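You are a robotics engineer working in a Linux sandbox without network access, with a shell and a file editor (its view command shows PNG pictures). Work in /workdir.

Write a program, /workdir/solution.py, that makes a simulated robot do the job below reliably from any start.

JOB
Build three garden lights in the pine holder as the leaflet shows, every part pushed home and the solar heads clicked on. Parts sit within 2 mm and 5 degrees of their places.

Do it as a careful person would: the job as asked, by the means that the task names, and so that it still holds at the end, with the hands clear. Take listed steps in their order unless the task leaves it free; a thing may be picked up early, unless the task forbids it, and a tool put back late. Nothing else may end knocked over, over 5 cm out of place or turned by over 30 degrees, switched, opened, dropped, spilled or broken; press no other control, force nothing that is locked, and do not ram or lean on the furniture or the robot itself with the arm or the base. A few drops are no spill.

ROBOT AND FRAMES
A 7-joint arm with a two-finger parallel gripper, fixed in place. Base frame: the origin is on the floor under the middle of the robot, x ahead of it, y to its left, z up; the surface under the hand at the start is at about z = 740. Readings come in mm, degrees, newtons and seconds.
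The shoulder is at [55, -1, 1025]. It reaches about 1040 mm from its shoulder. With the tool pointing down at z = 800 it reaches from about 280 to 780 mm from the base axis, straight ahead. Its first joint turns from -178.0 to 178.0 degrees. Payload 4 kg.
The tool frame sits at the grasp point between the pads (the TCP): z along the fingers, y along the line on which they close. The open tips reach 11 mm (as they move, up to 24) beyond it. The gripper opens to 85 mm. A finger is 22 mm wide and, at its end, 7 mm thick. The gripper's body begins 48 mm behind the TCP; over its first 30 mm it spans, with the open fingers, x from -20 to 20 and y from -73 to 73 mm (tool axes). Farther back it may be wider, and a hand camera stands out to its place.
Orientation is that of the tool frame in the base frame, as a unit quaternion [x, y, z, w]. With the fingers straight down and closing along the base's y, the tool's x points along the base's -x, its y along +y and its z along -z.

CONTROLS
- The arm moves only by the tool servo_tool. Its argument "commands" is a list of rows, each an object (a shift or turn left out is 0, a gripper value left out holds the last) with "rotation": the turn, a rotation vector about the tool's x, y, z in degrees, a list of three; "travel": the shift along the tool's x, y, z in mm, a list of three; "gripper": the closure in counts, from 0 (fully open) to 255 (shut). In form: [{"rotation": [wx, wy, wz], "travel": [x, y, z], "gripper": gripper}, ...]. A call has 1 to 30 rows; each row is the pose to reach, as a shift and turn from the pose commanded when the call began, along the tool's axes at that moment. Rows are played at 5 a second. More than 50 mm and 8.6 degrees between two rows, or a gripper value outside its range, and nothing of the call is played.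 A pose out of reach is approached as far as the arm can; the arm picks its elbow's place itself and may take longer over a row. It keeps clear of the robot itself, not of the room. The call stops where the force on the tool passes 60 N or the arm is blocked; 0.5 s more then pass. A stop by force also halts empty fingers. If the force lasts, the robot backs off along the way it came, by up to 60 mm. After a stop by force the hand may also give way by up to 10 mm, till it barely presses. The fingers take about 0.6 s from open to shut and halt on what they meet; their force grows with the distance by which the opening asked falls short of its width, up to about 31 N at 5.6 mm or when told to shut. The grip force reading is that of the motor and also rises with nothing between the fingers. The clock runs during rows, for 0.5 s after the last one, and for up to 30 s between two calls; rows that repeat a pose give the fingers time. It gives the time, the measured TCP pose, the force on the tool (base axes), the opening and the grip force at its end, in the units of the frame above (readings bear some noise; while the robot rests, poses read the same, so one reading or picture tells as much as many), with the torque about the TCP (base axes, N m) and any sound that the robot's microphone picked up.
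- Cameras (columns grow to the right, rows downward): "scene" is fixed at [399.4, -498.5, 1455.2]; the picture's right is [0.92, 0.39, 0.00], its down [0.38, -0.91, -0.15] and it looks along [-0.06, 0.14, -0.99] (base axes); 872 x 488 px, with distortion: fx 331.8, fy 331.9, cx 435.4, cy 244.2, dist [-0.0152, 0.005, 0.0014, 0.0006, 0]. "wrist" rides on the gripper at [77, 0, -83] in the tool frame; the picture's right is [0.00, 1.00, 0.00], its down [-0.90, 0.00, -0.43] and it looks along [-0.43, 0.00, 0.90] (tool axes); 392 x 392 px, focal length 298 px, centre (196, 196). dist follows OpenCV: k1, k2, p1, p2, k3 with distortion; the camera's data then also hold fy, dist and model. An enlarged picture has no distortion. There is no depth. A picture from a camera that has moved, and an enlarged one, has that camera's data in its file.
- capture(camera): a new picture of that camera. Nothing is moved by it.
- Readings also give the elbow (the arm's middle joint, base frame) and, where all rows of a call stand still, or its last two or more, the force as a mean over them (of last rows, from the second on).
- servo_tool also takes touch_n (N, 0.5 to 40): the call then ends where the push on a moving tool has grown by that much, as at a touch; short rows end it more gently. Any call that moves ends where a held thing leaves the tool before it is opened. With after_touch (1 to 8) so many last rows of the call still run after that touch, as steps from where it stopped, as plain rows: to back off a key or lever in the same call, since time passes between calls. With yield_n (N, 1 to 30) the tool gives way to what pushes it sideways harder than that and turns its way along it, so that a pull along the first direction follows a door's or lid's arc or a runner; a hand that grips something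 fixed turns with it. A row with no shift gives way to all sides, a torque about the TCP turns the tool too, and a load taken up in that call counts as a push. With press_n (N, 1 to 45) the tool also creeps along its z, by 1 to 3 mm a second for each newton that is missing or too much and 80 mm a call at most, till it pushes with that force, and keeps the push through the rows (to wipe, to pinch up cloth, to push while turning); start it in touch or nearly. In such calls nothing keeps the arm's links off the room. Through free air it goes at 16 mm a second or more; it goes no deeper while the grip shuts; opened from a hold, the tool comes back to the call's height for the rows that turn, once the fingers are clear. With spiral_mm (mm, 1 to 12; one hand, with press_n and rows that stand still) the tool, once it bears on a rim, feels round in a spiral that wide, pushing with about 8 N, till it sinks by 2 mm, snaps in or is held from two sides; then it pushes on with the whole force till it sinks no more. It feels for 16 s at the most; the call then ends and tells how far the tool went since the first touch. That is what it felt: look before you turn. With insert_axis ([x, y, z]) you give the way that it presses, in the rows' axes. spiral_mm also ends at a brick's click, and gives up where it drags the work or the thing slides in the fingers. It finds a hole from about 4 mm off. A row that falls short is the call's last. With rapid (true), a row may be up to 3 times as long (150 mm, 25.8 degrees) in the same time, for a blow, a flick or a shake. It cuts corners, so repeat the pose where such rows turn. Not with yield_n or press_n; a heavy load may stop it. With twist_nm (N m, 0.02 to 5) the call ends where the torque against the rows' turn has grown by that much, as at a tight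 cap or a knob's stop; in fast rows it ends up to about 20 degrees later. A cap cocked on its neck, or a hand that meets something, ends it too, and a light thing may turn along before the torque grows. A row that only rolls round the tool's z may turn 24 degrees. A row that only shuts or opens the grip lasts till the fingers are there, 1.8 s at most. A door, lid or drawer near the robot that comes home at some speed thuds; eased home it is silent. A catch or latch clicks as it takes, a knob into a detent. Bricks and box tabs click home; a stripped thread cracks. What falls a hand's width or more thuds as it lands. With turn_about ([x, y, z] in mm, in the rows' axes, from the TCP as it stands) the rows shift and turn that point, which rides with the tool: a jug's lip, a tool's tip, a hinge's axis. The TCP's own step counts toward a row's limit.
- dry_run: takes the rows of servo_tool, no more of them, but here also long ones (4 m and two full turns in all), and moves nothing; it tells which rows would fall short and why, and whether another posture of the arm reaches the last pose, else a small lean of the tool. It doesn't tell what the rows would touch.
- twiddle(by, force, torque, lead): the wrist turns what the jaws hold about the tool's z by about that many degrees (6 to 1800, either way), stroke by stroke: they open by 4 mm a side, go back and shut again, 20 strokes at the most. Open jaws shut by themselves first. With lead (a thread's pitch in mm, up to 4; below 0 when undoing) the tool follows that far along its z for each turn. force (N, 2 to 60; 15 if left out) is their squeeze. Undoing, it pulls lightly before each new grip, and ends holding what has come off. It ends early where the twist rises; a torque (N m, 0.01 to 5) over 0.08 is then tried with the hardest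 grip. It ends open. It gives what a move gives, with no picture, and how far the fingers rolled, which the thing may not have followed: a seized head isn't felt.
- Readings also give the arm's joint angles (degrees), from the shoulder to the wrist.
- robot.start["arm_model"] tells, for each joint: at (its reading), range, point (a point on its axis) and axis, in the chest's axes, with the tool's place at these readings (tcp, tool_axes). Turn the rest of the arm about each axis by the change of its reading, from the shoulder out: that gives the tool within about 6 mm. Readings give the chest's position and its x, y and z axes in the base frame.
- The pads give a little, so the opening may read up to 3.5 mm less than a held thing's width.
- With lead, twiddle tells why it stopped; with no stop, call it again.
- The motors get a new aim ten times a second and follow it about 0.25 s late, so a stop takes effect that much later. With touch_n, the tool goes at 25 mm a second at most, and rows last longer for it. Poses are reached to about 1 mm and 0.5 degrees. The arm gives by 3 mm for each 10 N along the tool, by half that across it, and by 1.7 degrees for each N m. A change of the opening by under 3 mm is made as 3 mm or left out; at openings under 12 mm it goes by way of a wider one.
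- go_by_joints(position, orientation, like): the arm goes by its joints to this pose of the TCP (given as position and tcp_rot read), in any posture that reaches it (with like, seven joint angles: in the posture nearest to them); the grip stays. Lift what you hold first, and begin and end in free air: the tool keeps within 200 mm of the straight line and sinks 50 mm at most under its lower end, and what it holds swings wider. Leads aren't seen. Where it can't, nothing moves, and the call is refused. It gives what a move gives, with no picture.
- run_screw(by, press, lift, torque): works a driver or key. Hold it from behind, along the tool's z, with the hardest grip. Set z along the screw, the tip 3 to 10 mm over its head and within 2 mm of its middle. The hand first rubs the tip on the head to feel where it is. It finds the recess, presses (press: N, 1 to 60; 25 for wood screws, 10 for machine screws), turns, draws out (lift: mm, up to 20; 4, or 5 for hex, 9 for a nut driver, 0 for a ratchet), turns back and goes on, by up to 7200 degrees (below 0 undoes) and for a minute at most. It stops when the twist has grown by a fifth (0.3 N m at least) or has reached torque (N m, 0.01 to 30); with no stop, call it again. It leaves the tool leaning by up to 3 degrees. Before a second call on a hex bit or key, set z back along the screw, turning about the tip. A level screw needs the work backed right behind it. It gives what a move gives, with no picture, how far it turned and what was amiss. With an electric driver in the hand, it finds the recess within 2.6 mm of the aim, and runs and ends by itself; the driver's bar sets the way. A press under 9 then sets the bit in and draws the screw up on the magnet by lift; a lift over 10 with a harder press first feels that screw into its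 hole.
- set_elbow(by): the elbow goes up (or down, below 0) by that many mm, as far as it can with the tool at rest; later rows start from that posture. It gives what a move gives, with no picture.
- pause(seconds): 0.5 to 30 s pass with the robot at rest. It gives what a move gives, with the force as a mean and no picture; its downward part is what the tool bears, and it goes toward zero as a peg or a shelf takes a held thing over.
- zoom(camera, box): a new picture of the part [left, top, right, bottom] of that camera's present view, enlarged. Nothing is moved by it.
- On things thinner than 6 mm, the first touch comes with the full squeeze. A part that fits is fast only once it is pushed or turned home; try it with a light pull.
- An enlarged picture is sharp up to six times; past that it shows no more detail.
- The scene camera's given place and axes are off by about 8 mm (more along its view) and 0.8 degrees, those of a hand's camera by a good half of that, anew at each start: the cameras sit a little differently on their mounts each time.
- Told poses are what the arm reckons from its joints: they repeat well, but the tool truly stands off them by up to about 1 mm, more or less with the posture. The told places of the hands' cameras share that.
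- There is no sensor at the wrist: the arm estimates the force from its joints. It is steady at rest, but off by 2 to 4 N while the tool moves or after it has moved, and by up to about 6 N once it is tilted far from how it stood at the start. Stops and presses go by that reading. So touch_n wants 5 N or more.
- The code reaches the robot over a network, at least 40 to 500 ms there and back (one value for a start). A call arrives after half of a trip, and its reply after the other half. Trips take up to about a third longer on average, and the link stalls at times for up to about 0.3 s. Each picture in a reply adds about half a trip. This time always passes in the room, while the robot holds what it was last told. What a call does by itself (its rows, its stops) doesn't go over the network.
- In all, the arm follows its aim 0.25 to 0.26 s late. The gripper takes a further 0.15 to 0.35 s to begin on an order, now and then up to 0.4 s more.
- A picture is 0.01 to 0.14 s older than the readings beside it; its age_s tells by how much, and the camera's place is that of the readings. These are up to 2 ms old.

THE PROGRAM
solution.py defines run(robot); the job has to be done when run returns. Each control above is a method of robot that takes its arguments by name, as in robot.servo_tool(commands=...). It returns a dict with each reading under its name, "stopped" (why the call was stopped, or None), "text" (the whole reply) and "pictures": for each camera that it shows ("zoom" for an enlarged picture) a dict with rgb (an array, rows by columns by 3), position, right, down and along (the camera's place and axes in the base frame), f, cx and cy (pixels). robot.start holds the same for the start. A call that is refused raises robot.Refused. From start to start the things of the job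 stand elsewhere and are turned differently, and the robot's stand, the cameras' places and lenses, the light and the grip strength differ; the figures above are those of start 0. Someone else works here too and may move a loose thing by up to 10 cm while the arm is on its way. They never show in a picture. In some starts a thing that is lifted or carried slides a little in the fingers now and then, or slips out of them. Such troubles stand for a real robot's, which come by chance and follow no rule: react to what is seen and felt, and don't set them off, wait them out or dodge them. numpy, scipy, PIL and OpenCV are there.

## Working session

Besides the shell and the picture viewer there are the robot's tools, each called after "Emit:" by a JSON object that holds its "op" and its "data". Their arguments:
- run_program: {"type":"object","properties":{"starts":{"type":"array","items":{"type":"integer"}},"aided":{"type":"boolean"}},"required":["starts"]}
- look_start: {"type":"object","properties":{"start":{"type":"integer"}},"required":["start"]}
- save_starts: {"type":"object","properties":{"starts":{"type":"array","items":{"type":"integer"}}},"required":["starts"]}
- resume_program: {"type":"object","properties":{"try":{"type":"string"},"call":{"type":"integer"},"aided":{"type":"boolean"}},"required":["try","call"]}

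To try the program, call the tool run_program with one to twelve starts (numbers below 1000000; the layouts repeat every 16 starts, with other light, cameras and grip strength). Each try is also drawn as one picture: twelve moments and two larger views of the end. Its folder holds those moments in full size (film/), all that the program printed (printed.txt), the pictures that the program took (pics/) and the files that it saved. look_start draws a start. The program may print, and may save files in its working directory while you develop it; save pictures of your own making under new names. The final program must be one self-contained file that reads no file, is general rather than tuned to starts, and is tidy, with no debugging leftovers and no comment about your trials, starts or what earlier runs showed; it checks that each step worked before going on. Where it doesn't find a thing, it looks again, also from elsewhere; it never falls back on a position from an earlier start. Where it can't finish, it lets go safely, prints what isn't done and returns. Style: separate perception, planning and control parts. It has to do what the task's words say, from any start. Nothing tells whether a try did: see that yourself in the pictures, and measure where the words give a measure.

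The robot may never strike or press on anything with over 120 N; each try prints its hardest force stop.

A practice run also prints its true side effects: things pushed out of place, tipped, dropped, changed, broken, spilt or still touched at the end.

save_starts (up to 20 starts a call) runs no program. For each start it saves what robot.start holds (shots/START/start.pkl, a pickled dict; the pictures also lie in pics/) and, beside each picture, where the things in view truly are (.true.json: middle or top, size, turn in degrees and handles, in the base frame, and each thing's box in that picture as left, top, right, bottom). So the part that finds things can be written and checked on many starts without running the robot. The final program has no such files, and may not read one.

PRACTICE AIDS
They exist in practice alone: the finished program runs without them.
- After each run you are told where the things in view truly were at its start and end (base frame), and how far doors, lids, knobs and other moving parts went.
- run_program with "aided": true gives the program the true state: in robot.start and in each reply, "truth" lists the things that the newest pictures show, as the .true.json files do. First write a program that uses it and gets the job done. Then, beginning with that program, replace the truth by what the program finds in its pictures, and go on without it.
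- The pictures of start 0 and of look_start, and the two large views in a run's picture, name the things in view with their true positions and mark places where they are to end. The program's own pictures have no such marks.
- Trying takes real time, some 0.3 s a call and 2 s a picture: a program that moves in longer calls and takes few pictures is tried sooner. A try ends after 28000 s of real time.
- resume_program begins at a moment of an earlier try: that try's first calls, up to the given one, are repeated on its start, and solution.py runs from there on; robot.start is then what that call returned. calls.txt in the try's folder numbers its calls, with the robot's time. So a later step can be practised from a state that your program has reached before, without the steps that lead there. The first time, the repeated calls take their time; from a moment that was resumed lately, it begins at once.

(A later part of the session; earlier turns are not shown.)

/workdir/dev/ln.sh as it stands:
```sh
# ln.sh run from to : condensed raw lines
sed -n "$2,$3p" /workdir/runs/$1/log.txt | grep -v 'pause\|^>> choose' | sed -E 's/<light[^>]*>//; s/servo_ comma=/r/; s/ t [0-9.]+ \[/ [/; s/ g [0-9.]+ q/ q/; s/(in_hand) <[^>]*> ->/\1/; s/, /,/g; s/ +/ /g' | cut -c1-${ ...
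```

```bash
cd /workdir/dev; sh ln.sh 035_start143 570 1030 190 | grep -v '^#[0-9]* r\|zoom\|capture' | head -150
```

```text
 = locate <lens m[ 373.2 -324. 762.7] t0.1 y93> -> <lens m[ 373.2 -324.1 762.6] t0.0 y107> lens0:0.81 0.1s
 = in_hand <lens m[ 0.3 0. 26. ] t179.8 y-117> 1.7s
 = choose_seating -> <hold c0 <[ 554.9 -150.7 989.4] yaw-15 lean-0> <lens m[ 555.1 -150.7 963.4] t0.0 y71>> 1.7s
>> insert -15.0
#497 go_by_ [370.9,-324.5,1043.5] F [0.2,-0.7,-1.2] o 0.0 q [-46,20,1,83,0,78,2] the held thing left the tool; the commanded pose is now the {'heard': 'thud'}
!! insert the arm was stopped on its way
>> recover 
>> look_round [ 370.9 -324.5 1043.6]
#500 go_by_ [433.2,-390.3,1169.9] F [0.2,-0.7,0.5] o 0.0 q [-45,10,2,81,0,60,1] 
 = identify 1 [ 379.2 -199.9 770. ] -> q0.64<lens m[ 376.5 -201.4 762.4] t0.1 y64> lens0:0.64 lens180:0.45 head0:0.42 1.1s
>> survey 1
#505 go_by_ [433.5,-389.7,1170.0] F [0.3,-0.9,1.1] o 85.2 q [-45,10,2,81,0,59,1] 
#506 go_by_ [407.2,-413.3,1170.0] F [1.6,-0.8,-0.5] o 85.2 q [-47,10,3,81,-1,59,1] 
 = identify 1 [ 747.1 -347.5 770. ] -> q0.80<head m[ 755.1 -346.1 749.8] t0.3 y13> head0:0.80 lens0:0.71 head180:0.61 1.1s
 = identify 1 [ 516.4 -609.4 770. ] -> q0.79<head m[ 518. -613.7 749.8] t0.2 y-64> lens0:0.80 head0:0.79 lens0:0.68 2.0s
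 = identify 1 [ 378.2 -198.8 770. ] -> q0.61<lens m[ 376.6 -201.5 762.4] t0.2 y70> lens0:0.61 lens180:0.42 head0:0.40 0.9s
#512 go_by_ [543.3,-240.1,1169.6] F [0.1,-2.2,-0.3] o 85.2 q [-27,10,-1,81,0,59,0] 
 = identify 1 [ 645.2 -163.8 770. ] -> q0.77<head m[ 648.2 -161.6 749.8] t0.0 y59> lens0:0.85 head0:0.77 head180:0.66 0.9s
 = identify 1 [ 608.2 -191.7 770. ] -> q0.24<head m[ 640.2 -169.6 769.2] t90.2 y-130> lens0:0.85 head180:0.61 lens180:0.54 0.8s
 = identify 1 [ 604.3 -134.8 770. ] -> q0.20<head m[ 637.3 -166.7 769.1] t90.1 y-128> lens0:0.52 head180:0.40 lens180:0.33 0.6s
#518 go_by_ [599.4,-27.5,1169.8] F [0.9,-0.7,-0.5] o 85.2 q [-4,10,-1,81,0,59,0] 
 = identify 1 [ 609.5 -141.9 770. ] -> q0.30<head m[ 590.2 -107.1 769.2] t90.0 y-0> head180:0.58 lens0:0.56 lens180:0.44 0.8s
#522 go_by_ [565.5,189.6,1169.6] F [0.1,-0.5,0.2] o 85.2 q [19,10,-2,80,1,60,0] 
#525 go_by_ [468.3,394.6,1169.8] F [-1.4,0.1,-0.5] o 85.2 q [44,15,0,72,0,65,0] 
 = identify 1 [ 608.2 -191.7 770. ] -> q0.00None lens0:0.85 lens180:0.54 lens85:0.34 0.4s
 = identify 1 [ 604.3 -134.8 770. ] -> q0.00None lens0:0.52 lens180:0.33 lens85:0.29 0.4s
 = identify 1 [ 609.5 -141.9 770. ] -> q0.00None lens0:0.56 lens180:0.44 lens84:0.32 0.4s
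 = identify 2 [ 608.2 -191.7 770. ] -> q0.00None lens4:0.84 lens20:0.62 lens172:0.56 6.3s
 = identify 2 [ 604.3 -134.8 770. ] -> q0.00None lens11:0.64 lens17:0.62 lens29:0.54 6.2s
 = identify 2 [ 609.5 -141.9 770. ] -> q0.00None lens4:0.84 lens17:0.83 lens38:0.65 6.2s
#528 go_by_ [482.4,408.4,1170.1] F [-1.5,-1.4,-0.3] o 85.2 q [43,12,-1,82,0,50,0] 
#531 go_by_ [584.7,196.5,1169.8] F [-1.1,1.1,-0.5] o 85.2 q [22,7,2,90,-1,43,1] 
#534 go_by_ [619.7,-30.5,1169.3] F [0.1,-0.1,0.7] o 85.2 q [-4,7,0,90,-1,43,1] 
 = identify 1 [ 606.7 -134.2 770. ] -> q0.33<head m[588.6 -98.9 769.2] t90.1 y1> lens0:0.52 head180:0.39 lens180:0.34 0.7s
#538 go_by_ [561.6,-250.1,1169.5] F [1.7,0.1,-0.2] o 85.2 q [-24,7,4,90,-2,44,2] 
 = identify 1 [ 598.3 -570.9 770. ] -> q0.30<lens m[ 598.2 -542.2 786.9] t84.6 y2> head90:0.46 head90:0.44 lens85:0.37 1.8s
 = identify 1 [ 607.4 -179.4 770. ] -> q0.25<head m[ 640.6 -169.1 769.2] t90.0 y-120> head180:0.59 lens0:0.56 lens180:0.56 0.7s
 = identify 1 [ 599.6 -360.5 770. ] -> q0.45<lens m[ 600.8 -375.1 764.9] t84.5 y-90> lens84:0.62 lens85:0.59 head90:0.47 1.5s
 = identify 1 [734. -42.3 770. ] -> q0.36<lens m[750.7 -17.6 764.9] t84.6 y79> lens85:0.31 head90:0.20 head0:0.06 0.5s
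#545 go_by_ [420.0,-429.3,1169.7] F [1.7,-0.6,2.0] o 85.2 q [-48,7,2,90,-1,44,1] 
 = identify 1 [ 594.6 -572.8 770. ] -> q0.28<lens m[ 595.6 -559.5 764.8] t84.5 y7> lens84:0.42 lens84:0.37 head90:0.31 1.5s
 = identify 1 [ 592.8 -369.1 770. ] -> q0.27<lens m[ 594.9 -379.5 764.9] t84.4 y-0> lens84:0.41 lens84:0.40 head90:0.36 1.3s
 = identify 1 [ 606.7 -134.2 770. ] -> q0.00None lens0:0.52 lens180:0.34 lens85:0.29 0.3s
 = identify 1 [ 598.3 -570.9 770. ] -> q0.30<lens m[ 598.2 -542.2 786.9] t84.6 y2> lens85:0.37 lens85:0.35 lens180:0.28 0.9s
 = identify 1 [ 607.4 -179.4 770. ] -> q0.00None lens0:0.56 lens180:0.56 lens84:0.31 0.3s
 = identify 1 [ 599.6 -360.5 770. ] -> q0.45<lens m[ 600.8 -375.1 764.9] t84.5 y-90> lens84:0.62 lens85:0.59 lens0:0.30 0.7s
 = identify 1 [734. -42.3 770. ] -> q0.36<lens m[750.7 -17.6 764.9] t84.6 y79> lens85:0.31 lens0:0.02 lens180:0.00 0.3s
 = identify 1 [ 594.6 -572.8 770. ] -> q0.28<lens m[ 595.6 -559.5 764.8] t84.5 y7> lens84:0.42 lens84:0.37 lens0:0.23 0.8s
 = identify 1 [ 592.8 -369.1 770. ] -> q0.27<lens m[ 594.9 -379.5 764.9] t84.4 y-0> lens84:0.41 lens84:0.40 lens0:0.26 0.7s
 = identify 2 [ 606.7 -134.2 770. ] -> q0.00None lens5:0.85 lens19:0.63 lens28:0.62 5.1s
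 = identify 2 [ 598.3 -570.9 770. ] -> q0.47<lens m[ 596.4 -536.6 795.1] t121.9 y91> lens122:0.70 lens122:0.69 lens127:0.61 12.1s
 = identify 2 [ 607.4 -179.4 770. ] -> q0.00None lens3:0.86 lens20:0.63 lens29:0.56 5.2s
 = identify 2 [ 599.6 -360.5 770. ] -> q0.41<lens m[ 599.3 -372.9 787.4] t78.7 y-90> lens79:0.70 lens79:0.70 lens75:0.60 12.1s
 = identify 2 [734. -42.3 770. ] -> q0.16<lens m[724.3 -16.6 768.6] t67.8 y72> lens68:0.37 lens91:0.23 lens102:0.22 3.3s
 = identify 2 [ 594.6 -572.8 770. ] -> q0.48<lens m[ 594.6 -559. 772.3] t106.4 y90> lens106:0.73 lens107:0.71 lens105:0.64 12.2s
 = identify 2 [ 592.8 -369.1 770. ] -> q0.48<lens m[ 595.8 -379.7 769.6] t98.7 y-90> lens99:0.74 lens97:0.69 lens99:0.63 10.3s
 loose <head m[ 755.1 -346.1 749.8] t0.3 y13> <head m[ 518. -613.7 749.8] t0.2 y-64> <lens m[ 376.6 -201.5 762.4] t0.2 y70> <head m[ 648.2 -161.6 749.8] t0.0 y59> <lens m[ 594.6 -559. 772.3]
 loose <head m[ 755.1 -346.1 749.8] t0.3 y13> <head m[ 518. -613.7 749.8] t0.2 y-64> <lens m[ 376.6 -201.5 762.4] t0.2 y70> <head m[ 648.2 -161.6 749.8] t0.0 y59> <lens m[ 594.6 -559. 772.3]
>> fetch 
 = next_grasp -> <hold c0 <[ 376.6 -201.4 787.2] yaw-30 lean0> <lens m[ 376.6 -201.5 762.4] t0.2 y70>> 1.0s
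#551 go_by_ [376.3,-201.0,867.3] F [1.1,-2.6,0.3] o 69.1 q [-32,23,0,115,0,42,2] 
 = locate <lens m[ 376.6 -201.5 762.4] t0.2 y70> -> <lens m[ 376.7 -201.2 762.6] t0.1 y73> lens0:0.78 0.1s
 = find_near <lens m[ 376.6 -201.5 762.4] t0.2 y70> -> <lens m[ 376.7 -201.2 762.6] t0.1 y73> lens0:0.78 0.1s
 = locate <lens m[ 376.7 -201.2 762.6] t0.1 y73> -> <lens m[ 376.8 -201.3 762.6] t0.1 y52> lens0:0.81 0.1s
 = in_hand <lens m[-0.5 -0.1 25.7] t179.8 y50> 1.3s
 = choose_seating -> <hold c0 <[ 555.5 -150.9 989.1] yaw-15 lean0> <lens m[ 555.1 -150.7 963.4] t0.0 y-150>> 1.4s
>> insert -15.0
#567 go_by_ [376.5,-201.9,1044.2] F [0.3,-0.8,-1.3] o 50.5 q [-31,10,2,96,0,74,3] 
#568 go_by_ [555.8,-150.4,1043.2] F [-1.7,-0.9,0.0] o 50.5 q [-18,29,-1,68,0,83,2] 
#569 go_by_ [555.5,-150.6,1041.1] F [-0.2,-0.2,0.7] o 50.5 q [-18,29,-1,68,0,82,2] 
 = in_hand <lens m[-0.4 -0.1 25.6] t179.8 y61> 1.2s
 = insert -15.0 -> True 1.4s
>> let_go 
 = on_light -> <lens m[ 555. -150.5 962.9] t0.1 y-165> lens0:0.66 0.2s
>> finish <lens m[ 555. -150.5 962.9] t0.1 y-165>
>> fetch 
 = next_grasp -> <hold c104 <[ 594.7 -538.3 774.3] yaw90 lean-36> <lens m[ 594.6 -559. 772.3] t106.4 y90>> 0.7s
#592 go_by_ [594.5,-538.7,994.0] F [1.7,-1.5,0.9] o 68.8 q [-34,52,0,45,33,65,114] 
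#593 go_by_ [594.7,-538.3,853.8] F [1.1,-2.0,0.6] o 68.8 q [-34,59,1,57,39,49,101] 
 = locate <lens m[ 594.6 -559. 772.3] t106.4 y90> 0.65 -> None lens106:0.19 0.1s
 = identify 1 [ 594.6 -559. 772.3] -> q0.00None lens85:0.25 lens0:0.22 lens84:0.21 1.0s
 = identify 2 [ 594.6 -559. 772.3] -> q0.32<lens m[ 601.3 -528.6 774.6] t143.3 y91> lens143:0.50 lens99:0.47 lens99:0.47 11.2s
 = find_near <lens m[ 594.6 -559. 772.3] t106.4 y90> -> None lens143:0.50 lens99:0.47 lens99:0.47 12.3s
!! fetch the ribbed lens is not where it was
>> recover 
>> look_round [ 594.7 -538.5 854. ]
#598 go_by_ [440.2,-383.3,1170.3] F [1.1,-2.3,-0.2] o 68.8 q [-43,10,4,80,-1,60,1] 
 = identify 1 [ 517.3 -608.9 770. ] -> q0.79<head m[ 517.9 -613.7 749.8] t0.2 y-72> head0:0.79 lens0:0.79 lens0:0.66 2.6s
 = identify 1 [ 593.9 -366.7 770. ] -> q0.29<lens m[ 594.7 -381. 764.8] t84.4 y-1> lens85:0.47 lens84:0.44 head90:0.37 2.2s
 = identify 1 [ 595.2 -572.3 770. ] -> q0.31<lens m[ 595.9 -558.4 764.8] t84.5 y7> lens85:0.46 lens85:0.35 head90:0.34 1.9s
 = identify 1 [ 593.9 -366.7 770. ] -> q0.29<lens m[ 594.7 -381. 764.8] t84.4 y-1> lens85:0.47 lens84:0.44 lens0:0.26 0.8s
 = identify 1 [ 595.2 -572.3 770. ] -> q0.31<lens m[ 595.9 -558.4 764.8] t84.5 y7> lens85:0.46 lens85:0.35 lens0:0.27 0.9s
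 = identify 2 [ 593.9 -366.7 770. ] -> q0.44<lens m[ 591.6 -380.4 789.4] t94.0 y-90> lens94:0.68 lens94:0.63 lens99:0.62 15.1s
 = identify 2 [ 595.2 -572.3 770. ] -> q0.42<lens m[ 589.6 -550.1 792.6] t110.1 y90> lens110:0.69 lens110:0.66 lens107:0.60 13.7s
>> survey 1
#605 go_by_ [440.4,-383.3,1170.2] F [1.1,-2.2,-0.1] o 84.9 q [-43,10,4,80,-1,60,1] 
#606 go_by_ [407.4,-413.2,1170.2] F [1.0,-0.4,0.7] o 84.9 q [-49,10,2,80,-1,60,1] 
 = identify 1 [ 747.7 -348.6 770. ] -> q0.79<head m[ 755.4 -346.3 749.9] t0.3 y14> head0:0.79 lens0:0.69 head180:0.60 1.6s
 = identify 1 [ 515.5 -609.4 770. ] -> q0.77<head m[ 518.2 -613.7 749.8] t0.2 y-61> lens0:0.80 head0:0.77 lens0:0.65 2.5s
 = identify 1 [ 594.9 -366.4 770. ] -> q0.27<lens m[ 590.7 -380.1 764.9] t84.5 y-9> lens85:0.43 lens85:0.42 head90:0.34 2.1s
 = identify 1 [ 595.7 -572.9 770. ] -> q0.29<lens m[ 594.7 -559.8 764.8] t84.4 y-0> lens85:0.43 lens85:0.40 head90:0.33 1.7s
#613 go_by_ [543.6,-239.9,1169.5] F [0.3,-1.5,1.3] o 84.9 q [-28,10,-1,81,0,60,0] 
 = identify 1 [ 646. -164.3 770. ] -> q0.79<head m[ 648.6 -161.6 749.8] t0.0 y-9> lens0:0.85 head0:0.79 head180:0.64 1.2s
 = identify 1 [ 598.7 -569.7 770. ] -> q0.31<head m[ 584.6 -531.4 791.1] t89.7 y-0> head90:0.48 head90:0.47 lens85:0.39 1.8s
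 = identify 1 [ 605.8 -183.1 770. ] -> q0.00None lens0:0.55 head180:0.48 head0:0.36 0.6s
 = identify 1 [ 599.2 -362.7 770. ] -> q0.39<lens m[ 600.2 -376.2 764.8] t84.5 y-96> lens84:0.59 lens85:0.58 head90:0.47 1.5s
 = identify 1 [736.9 -52.1 770. ] -> q0.00None lens84:0.27 head90:0.19 lens180:0.12 0.7s
 = identify 1 [ 608.8 -123.8 770. ] -> q0.15<head m[ 643. -150.3 769.1] t89.9 y49> lens84:0.32 head90:0.32 lens0:0.32 0.7s
#622 go_by_ [599.7,-27.5,1169.6] F [-0.8,-0.6,1.1] o 84.9 q [-3,10,0,80,1,60,-1] 
 = identify 1 [ 602.5 -349.1 770. ] -> q0.33<head m[ 602.8 -363.2 750. ] t0.0 y-142> lens85:0.54 head90:0.40 head90:0.39 1.5s
 = identify 1 [ 610.1 -126.7 770. ] -> q0.35<head m[589.8 -94. 769.1] t89.9 y179> lens0:0.85 head180:0.57 lens180:0.45 0.8s
#627 go_by_ [566.0,188.7,1170.3] F [-0.9,0.3,0.1] o 84.9 q [19,10,-1,81,0,60,0] 
#630 go_by_ [469.0,393.8,1169.6] F [-1.9,-1.3,-0.2] o 84.9 q [44,16,0,72,0,65,0] 
 = identify 1 [ 594.9 -366.4 770. ] -> q0.27<lens m[ 590.7 -380.1 764.9] t84.5 y-9> lens85:0.43 lens85:0.42 lens0:0.23 0.9s
 = identify 1 [ 595.7 -572.9 770. ] -> q0.29<lens m[ 594.7 -559.8 764.8] t84.4 y-0> lens85:0.43 lens85:0.40 lens0:0.21 0.9s
 = identify 1 [ 598.7 -569.7 770. ] -> q0.27<lens m[ 599.3 -539.8 786.9] t84.5 y171> lens85:0.39 lens84:0.29 lens0:0.28 1.0s
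 = identify 1 [ 605.8 -183.1 770. ] -> q0.00None lens0:0.55 lens180:0.35 lens84:0.30 0.3s
 = identify 1 [ 599.2 -362.7 770. ] -> q0.39<lens m[ 600.2 -376.2 764.8] t84.5 y-96> lens84:0.59 lens85:0.58 lens0:0.27 0.8s
 = identify 1 [736.9 -52.1 770. ] -> q0.00None lens84:0.27 lens180:0.12 lens0:0.08 0.3s
 = identify 1 [ 608.8 -123.8 770. ] -> q0.00None lens84:0.32 lens0:0.32 lens180:0.14 0.4s
 = identify 1 [ 602.5 -349.1 770. ] -> q0.00None lens85:0.54 lens0:0.36 lens0:0.32 0.8s
 = identify 1 [ 610.1 -126.7 770. ] -> q0.00None lens0:0.85 lens180:0.45 lens85:0.34 0.4s
 = identify 2 [ 594.9 -366.4 770. ] -> q0.47<lens m[ 596. -379.4 769.5] t98.8 y-90> lens99:0.72 lens97:0.66 lens99:0.66 12.8s
 = identify 2 [ 595.7 -572.9 770. ] -> q0.41<lens m[ 594.9 -558.6 772.2] t106.3 y90> lens106:0.72 lens107:0.70 lens109:0.65 12.5s
 = identify 2 [ 598.7 -569.7 770. ] -> q0.49<lens m[ 596.6 -536.5 795.1] t122.4 y91> lens122:0.70 lens123:0.69 lens127:0.61 12.1s
 = identify 2 [ 605.8 -183.1 770. ] -> q0.00None lens4:0.82 lens19:0.60 lens28:0.55 5.1s
 = identify 2 [ 599.2 -362.7 770. ] -> q0.44<lens m[ 599.8 -375.2 767.3] t83.2 y-96> lens78:0.70 lens79:0.70 lens78:0.68 11.9s
 = identify 2 [736.9 -52.1 770. ] -> q0.18<lens m[726.8 -21.9 769.6] t71.0 y82> lens71:0.36 lens78:0.28 lens89:0.22 4.0s
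 = identify 2 [ 608.8 -123.8 770. ] -> q0.00None lens17:0.78 lens28:0.61 lens38:0.55 5.3s
 = identify 2 [ 602.5 -349.1 770. ] -> q0.00None lens59:0.75 lens78:0.53 lens69:0.50 9.1s
 = identify 2 [ 610.1 -126.7 770. ] -> q0.00None lens4:0.87 lens16:0.78 lens28:0.61 5.8s
 loose <head m[ 755.4 -346.3 749.9] t0.3 y14> <head m[ 518.2 -613.7 749.8] t0.2 y-61> <head m[ 648.6 -161.6 749.8] t0.0 y-9> <lens m[ 596.6 -536.5 795.1] t122.4 y91>
 loose <head m[ 755.4 -346.3 749.9] t0.3 y14> <head m[ 518.2 -613.7 749.8] t0.2 y-61> <head m[ 648.6 -161.6 749.8] t0.0 y-9> <lens m[ 596.6 -536.5 795.1] t122.4 y91>
>> fetch 
 = next_grasp -> <hold c72 <[ 596.4 -518.5 793.4] yaw91 lean-30> <lens m[ 596.6 -536.5 795.1] t122.4 y91>> 0.7s
#634 go_by_ [734.5,-13.8,1033.7] F [0.6,-0.5,1.2] o 68.8 q [4,36,0,63,14,60,56] 
#635 go_by_ [596.0,-518.8,873.6] F [1.6,-2.1,0.4] o 68.8 q [-34,57,2,54,28,54,111] 
 = locate <lens m[ 596.6 -536.5 795.1] t122.4 y91> 0.65 -> None lens124:0.25 0.1s
 = identify 1 [ 596.6 -536.5 795.1] -> q0.24<lens m[ 605.5 -518.5 786.8] t84.6 y10> lens85:0.38 lens84:0.25 lens0:0.25 1.5s
 = identify 2 [ 596.6 -536.5 795.1] -> q0.43<lens m[ 600.6 -536.8 772.3] t138.7 y90> lens139:0.61 lens97:0.55 lens97:0.54 12.7s
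 = find_near <lens m[ 596.6 -536.5 795.1] t122.4 y91> -> None lens139:0.61 lens97:0.55 lens97:0.54 14.3s
!! fetch the ribbed lens is not where it was
>> recover 
>> look_round [ 596.2 -518.4 873.7]
#640 go_by_ [448.2,-375.1,1170.0] F [0.9,-1.8,1.1] o 68.8 q [-42,10,3,81,-1,60,1] 
 = identify 1 [ 516.8 -608. 770. ] -> q0.80<head m[ 518. -613.9 749.8] t0.3 y-68> head0:0.80 lens0:0.80 lens0:0.66 2.0s
 = identify 1 [ 595. -365.3 770. ] -> q0.34<lens m[ 594.8 -379.5 764.9] t84.5 y-1> lens85:0.50 lens84:0.47 head90:0.39 1.5s
 = identify 1 [ 596.5 -572.5 770. ] -> q0.34<lens m[ 595.8 -558.6 764.8] t84.5 y7> lens85:0.49 lens84:0.47 head90:0.34 1.6s
 = identify 1 [ 595. -365.3 770. ] -> q0.34<lens m[ 594.8 -379.5 764.9] t84.5 y-1> lens85:0.50 lens84:0.47 lens0:0.24 0.8s
 = identify 1 [ 596.5 -572.5 770. ] -> q0.34<lens m[ 595.8 -558.6 764.8] t84.5 y7> lens85:0.49 lens84:0.47 lens0:0.27 0.8s
```

```bash
cd /workdir/dev; cat src/e_job.py
```

```text
# ======================================================================================
# The job
# ======================================================================================

class Builder:
    """Works through the leaflet: each kind of part goes onto all lights before the next."""
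    LOOKOUTS = ((540, 30), (560, 40), (430, 15))     # distance from the shoulder, lean
    LOOKOUT_HEIGHT = 1170.0
    GAP = 9.0               # between a held part and what it goes on, while lining up
    HOME = 1.0              # a part that stands no higher than this over its seat is home
    PUSHES = (30, 36, 42)
    TRIES = 20              # for each part, the looks after setbacks counted in

    def __init__(self, robot):
        self.robot = robot
        self.kinematics = Kinematics(robot.start)
        self.arm = Arm(robot, self.kinematics)
        self.eyes = Eyes(robot, self.arm)
        self.bench = self.planner = self.bearings = None
        self.held = None

    # ---- Moving about ----

    def lookout(self, direction, distance, lean):
        """A pose to look down from. Towards the mast the arm stretches, to keep its elbow low."""
        direction = min(direction, MAST_BEARING - 15)
        stretch = 2 * max(direction - 30, 0)
        place = self.kinematics.shoulder * LEVEL + (distance + stretch) * heading(direction)
        return Pose(place + self.LOOKOUT_HEIGHT * UP, tool_axes(direction, lean - stretch / 10))

    def direction_of(self, place):
        return bearing(place - self.kinematics.shoulder)

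    def travel(self, goal, opening=None):
        """Go to a pose by a clear route. The fingers narrow before it and widen after it."""
        if opening is not None and opening < self.arm.opening - 3:
            self.arm.set_opening(opening)
        obstacles = self.planner.obstacles() if self.planner else Obstacles([MAST_HEAD], [])
        body = Body(self.kinematics, self.arm.opening, self.held)
        for _ in range(4):
            route = plan_route(self.arm.joints, goal, body, obstacles)
            if route is None:
                raise Setback("there is no clear way")
            if self.arm.take(route):
                break
        else:
            raise Setback("the wrist does not turn as planned")
        if opening is not None and opening > self.arm.opening + 3:
            self.arm.set_opening(opening)

    def rise(self, height):
        if not self.arm.follow([self.kinematics.drawn_in(self.arm.commanded.moved(height * UP))],
                               step=20):
            raise Setback("the arm could not rise")

    # ---- Looking round ----

    def sweep(self, distance, lean):
        """Stop at lookouts all along the table and give the view from each."""
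        directions = np.linspace(self.bearings[0] + 12, self.bearings[1] - 12, 5)
        if self.direction_of(self.arm.pose.p) > directions[2]:
            directions = directions[::-1]
        for direction in directions:
            self.travel(self.lookout(direction, distance, lean), FULL_OPENING)
            yield self.eyes.wide()

    def find_bench(self):
        """Find the table and the holder, and calibrate the hand camera on the holder."""
        shoulder = self.kinematics.shoulder
        scene = self.robot.capture(camera="scene")["pictures"]["scene"]
        self.bearings = table_bearings(View(scene), shoulder)
        if self.bearings is None:
            self.bearings = bearing(scene["position"] - shoulder) + np.array([-60, 60])
        ready = self.lookout(min(self.direction_of(self.arm.pose.p), 40), 480, 15)
        self.arm.take([self.kinematics.nearest_joints(ready)])
        views = []
        for distance, lean in self.LOOKOUTS:
            views += self.sweep(distance, lean)
            holes = find_holder(views)
            if holes is not None:
                break
        else:
            raise Setback("the holder was not found")
        pictures = [view.picture for view in views]
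        for yaw, lean in ((-90, 0), (0, 25), (90, 0)):
            axes = tool_axes(bearing(holes[1] - shoulder) + yaw, lean)
            self.travel(Pose(holes[1] - axes @ CAMERA.apply(280 * UP), axes))
            pictures.append(self.eyes.wide().picture)
        calibration = calibrate(pictures, holes)
        if calibration is None:
            raise Setback("the holder's holes were not seen well enough")
        self.eyes.mount, holes = calibration
        self.bench = Bench(holes)
        self.bench.map_out([View(view.picture, self.eyes.mount) for view in views], shoulder)
        self.planner = Planner(self.kinematics, self.bench)

    def survey(self, manner):
        """Find all loose parts afresh, from further lookouts while some are missing."""
        self.travel(self.lookout(self.direction_of(self.arm.pose.p), *self.LOOKOUTS[0]))
        self.bench.loose = []
        for distance, lean in self.LOOKOUTS:
            views, doubtful = [], []
            for view in self.sweep(distance, lean):
                views.append(view)
                doubtful += self.eyes.scan(self.bench, view, manner)
            self.eyes.puzzle_out(self.bench, doubtful)
            if not self.bench.lacking(self.bench.parts):
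                return
            self.bench.map_out(views, self.kinematics.shoulder)

    def look_round(self, place):
        """Find the loose parts near a place afresh, and all of them if one is then missing."""
        self.travel(self.lookout(self.direction_of(place), *self.LOOKOUTS[0]), FULL_OPENING)
        self.bench.loose = [part for part in self.bench.loose
                            if norm((part.middle - place)[:2]) > 150]
        self.eyes.puzzle_out(self.bench, self.eyes.scan(self.bench, self.eyes.wide(), TOPPLED))
        if self.bench.lacking(self.bench.parts):
            self.survey(TOPPLED)

    # ---- Taking a part ----

    def push_clear(self, light):
        """Push a part for a light out of a corner in which it cannot be gripped."""
        stroke = self.planner.next_stroke(light)
        if stroke is not None:
            self.travel(self.planner.over(stroke[0]), 0)
            self.arm.feel_along(stroke)
            self.rise(self.planner.HOVER)

    def approach(self, light):
        """Go over the part that is to be taken next, and give the grasp as seen from there."""
        for _ in range(4):
            grasp = self.planner.next_grasp(light)
            if grasp is None:
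                self.push_clear(light)
                raise Setback(f"no {light.needs.name} could be gripped")
            self.travel(self.planner.over(grasp.pose), grasp.opening)
            self.bench.forget(grasp.part)
            part = self.eyes.find_near(self.bench, grasp.part)
            if part is None:
                self.bench.missed.append(grasp)
                break
            self.bench.note(part)
            if norm(part.waist - grasp.part.waist) < 3 and part.axis @ grasp.part.axis > 0.99:
                pose = pose_with(grasp.held, part, grasp.pose.R[:, 1])
                return replace(grasp, pose=pose, part=part)
        raise Setback(f"the {grasp.part.shape.name} is not where it was")

    def fetch(self, light):
        """Take a part for a light and lift it."""
        grasp = self.approach(light)
        shape = grasp.part.shape
        self.bench.missed.append(grasp)
        self.arm.follow([grasp.pose.moved(45 * UP)])
        self.arm.align(grasp.pose.moved(40 * UP), within=1.5)
        if not self.arm.lower(40, 5):
            raise Setback(f"the fingers met something beside the {shape.name}")
        self.arm.align(grasp.pose, within=0.9)
        seen = self.eyes.locate(grasp.part)
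        if seen is None or norm(seen.waist - grasp.part.waist) > 4.5:
            raise Setback(f"the {shape.name} is not between the fingers")
        held = grasp.part.carried_by(self.arm.pose.inverse())
        self.arm.set_opening(0)
        if abs(self.arm.opening - held.width) > 6:
            self.arm.set_opening(grasp.opening)
            raise Setback(f"the fingers did not close on the {shape.name}")
        self.held = held
        self.bench.missed.pop()
        self.bench.forget(grasp.part)
        self.rise(self.planner.HOVER)

    def is_holding(self):
        return self.held is not None and self.arm.opening > 8

    def check_hold(self):
        if not self.is_holding():
            raise Setback(f"the {self.held.shape.name} is not in the fingers")

    def look_at_held(self):
        """Measure how the part sits in the fingers now. Gives the view if it was made out."""
        self.check_hold()
        seen, view = self.eyes.in_hand(self.held)
        self.held = seen or self.held
        return view if seen else None

    # ---- Fitting a part ----

    def squaring_yaw(self, view):
        """A yaw at which the stripes of the held head run across the holder, as in the leaflet."""
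        upright = pose_for(self.held, Part(HEAD, ORIGIN.p, UP), 0)
        return self.bench.yaw + 90 - bearing(upright.R @ stripe_direction(view, self.held))

    def choose_seating(self, light):
        """How to set the held part on a light."""
        view = self.look_at_held()
        if self.held.shape is HEAD and view is not None:
            yaw = self.squaring_yaw(view)
            return self.planner.seating(self.held, light, (yaw, yaw + 180))
        return self.planner.seating(self.held, light)

    def insert(self, light, yaw):
        """Line the held part up over a light and lower it. Tells whether it has gone in."""
        seat = light.seat()
        shape = seat.shape
        start = seat.moved((shape.overlap + self.GAP) * UP)
        self.travel(pose_for(self.held, start.moved(12 * UP), yaw))
        for nudge in [0 * X] * 2 + [heading(yaw + 60 * i) for i in (0, 3, 1, 4, 2, 5)]:
            view = self.look_at_held()
            if view is None:
                break
            if shape is HEAD:
                yaw += np.clip(wrap(self.squaring_yaw(view) - yaw, 180), -15, 15)
            self.arm.align(pose_for(self.held, start.moved(shape.play * nudge), yaw),
                           within=min(shape.play / 3, 0.9))
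            line, rest = self.arm.pose.p, self.arm.force[2]
            home = self.planner.seating_pose(self.held, light, yaw).p[2]
            self.arm.lower(line[2] - home - 0.6 * shape.tight, 2.0)
            if self.arm.pose.p[2] - home < shape.caught:
                if shape.tight:
                    self.arm.press(line, home - 2, 26, rest)
                return True
            self.rise(line[2] - self.arm.commanded.p[2])
        return False

    def let_go(self):
        self.arm.set_opening(self.held.shape.free_opening)
        self.held = None
        self.rise(self.planner.HOVER)

    def lay_over(self, light):
        """Lay the held part on the table so that it can be taken in a better way."""
        hold = self.planner.lay_overs(self.held.shape, light)(self.held)
        if hold.cost == np.inf:
            raise Setback(f"there is no place to lay the {self.held.shape.name} down")
        self.travel(self.planner.over(hold.pose))
        self.look_at_held()
        pose = pose_for(self.held, hold.part, yaw_of(hold.pose))
        self.arm.follow([self.planner.over(pose, 60)])
        if not self.arm.feel_along([pose.moved(12 * UP)]):
            self.bench.unclear.append(hold.part.middle)
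            self.rise(self.planner.HOVER)
            raise Setback(f"something lies where the {self.held.shape.name} was to be laid")
        self.arm.lower(12, 1.5)
        self.bench.note(hold.part)
        self.let_go()

    def fingertips_on(self, light):
        """The next part of a light as if held under the fingertips, and the yaw to push it at."""
        opening, height = light.needs.shoulder
        tips = Part(light.needs, (tip_reach(opening) + height) * UP, -UP)
        return tips, yaw_of(self.planner.seating(tips, light).pose)

    def push_home(self, light, part, force):
        """Push a part down on its light with the fingertips. Tells how proud it then feels."""
        tips, yaw = self.fingertips_on(light)
        touching = pose_for(tips, replace(part, axis=UP), yaw)
        home = pose_for(tips, light.seat(), yaw).p[2]
        self.bench.note(part)
        self.travel(touching.moved(45 * UP), part.shape.shoulder[0])
        self.bench.forget(part)
        self.arm.follow([touching.moved(20 * UP)])
        self.arm.align(touching.moved(self.GAP * UP), within=0.9)
        line, rest = self.arm.pose.p, self.arm.force[2]
        self.arm.lower(self.GAP + 3, 1.5)
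        self.arm.press(line, home - 3, force, rest)
        proud = self.arm.pose.p[2] - home
        self.rise(self.planner.HOVER - 15)
        self.arm.set_opening(FULL_OPENING)
        return proud

    def finish(self, light, part):
        """See that the part on a light is home, pushing it if need be, and enter it as done."""
        seat, felt = light.seat(), np.inf
        shape = seat.shape
        for force in self.PUSHES + (None,):
            if part is None:
                raise Setback(f"the {shape.name} is not on the light")
            seen = part.foot[2] - seat.foot[2]
            clicked = shape is not HEAD or self.arm.snapped or force is None
            if min(seen, felt) < (self.HOME if shape.tight else 4) and clicked:
                sight = part.waist - self.arm.pose.apply(CAMERA.p)
                part = part.moved(-seen * sight / min(sight[2], -0.7 * norm(sight)))
                light.parts.append(seat if shape is SPIKE else part)
                return
            if force is not None:
                felt = self.push_home(light, part, force if shape.tight else force / 3)
                part = self.eyes.on_light(light)
        raise Setback(f"the {shape.name} does not go home")

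    def inspect(self, light):
        """Look at a light from close by for the part that it needs next."""
        tips, yaw = self.fingertips_on(light)
        lift = light.needs.overlap + 60
        self.travel(pose_for(tips, light.seat(), yaw).moved(lift * UP), FULL_OPENING)
        return self.eyes.on_light(light)

    def add_part(self, light):
        """Fetch a part and fit it on a light, or lay it where it can be taken better."""
        if self.held is None:
            self.fetch(light)
        seating = self.choose_seating(light)
        self.arm.snapped = False
        if seating.cost == np.inf:
            self.lay_over(light)
        elif self.insert(light, yaw_of(seating.pose)):
            self.let_go()
            self.finish(light, self.eyes.on_light(light))
        else:
            self.lay_over(light)
            if light.parts:
                light.parts.pop()
                self.finish(light, self.inspect(light))

    # ---- The whole job ----

    def advance(self):
        if self.bench is None:
            self.find_bench()
            self.survey(LAID_OUT)
        else:
            self.add_part(self.planner.next_light())

    def recover(self):
        """After a setback, see what the hand holds, what is on a light by it and how things lie."""
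        self.arm.settle()
        if self.bench is None or self.is_holding():
            return
        self.held, place = None, self.arm.pose.p
        self.rise(np.clip(1100 - place[2], 1, self.planner.HOVER))
        for light in self.bench.lights:
            if light.needs is not None and norm((place - light.hole)[:2]) < 45:
                part = self.inspect(light)
                if part is not None:
                    return self.finish(light, part)
        self.look_round(place)

    def withdraw(self):
        """Put down whatever is still held and take the hand clear of the work."""
        self.arm.settle()
        if self.is_holding():
            self.lay_over(self.planner.next_light())
        self.travel(self.lookout(self.direction_of(self.arm.pose.p), *self.LOOKOUTS[-1]),
                    FULL_OPENING)

    def undone(self):
        """A line for each part that is not on its light yet."""
        counts = [len(light.parts) for light in self.bench.lights] if self.bench else [0] * 3
        return [f"the {shape.name} of light {number}"
                for number, count in enumerate(counts, 1) for shape in STEPS[count:]]

    def attempt(self, step):
        """Take a step. Tells whether it worked."""
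        try:
            step()
        except Setback as setback:
            print(f"Setback: {setback}.")
            return False
        return True

    def build(self):
        tries, worked = Counter(), True
        while self.undone() and tries[len(self.undone())] < self.TRIES:
            tries[len(self.undone())] += 1
            worked = self.attempt(self.advance if worked else self.recover)
        if not any(self.attempt(self.withdraw) for _ in range(3)):
            print("Not done: the hand is not clear of the work.")
        undone = ", ".join(self.undone())
        print(f"Not done: {undone}." if undone else "The lights are built.")


def run(robot):
    Builder(robot).build()
```

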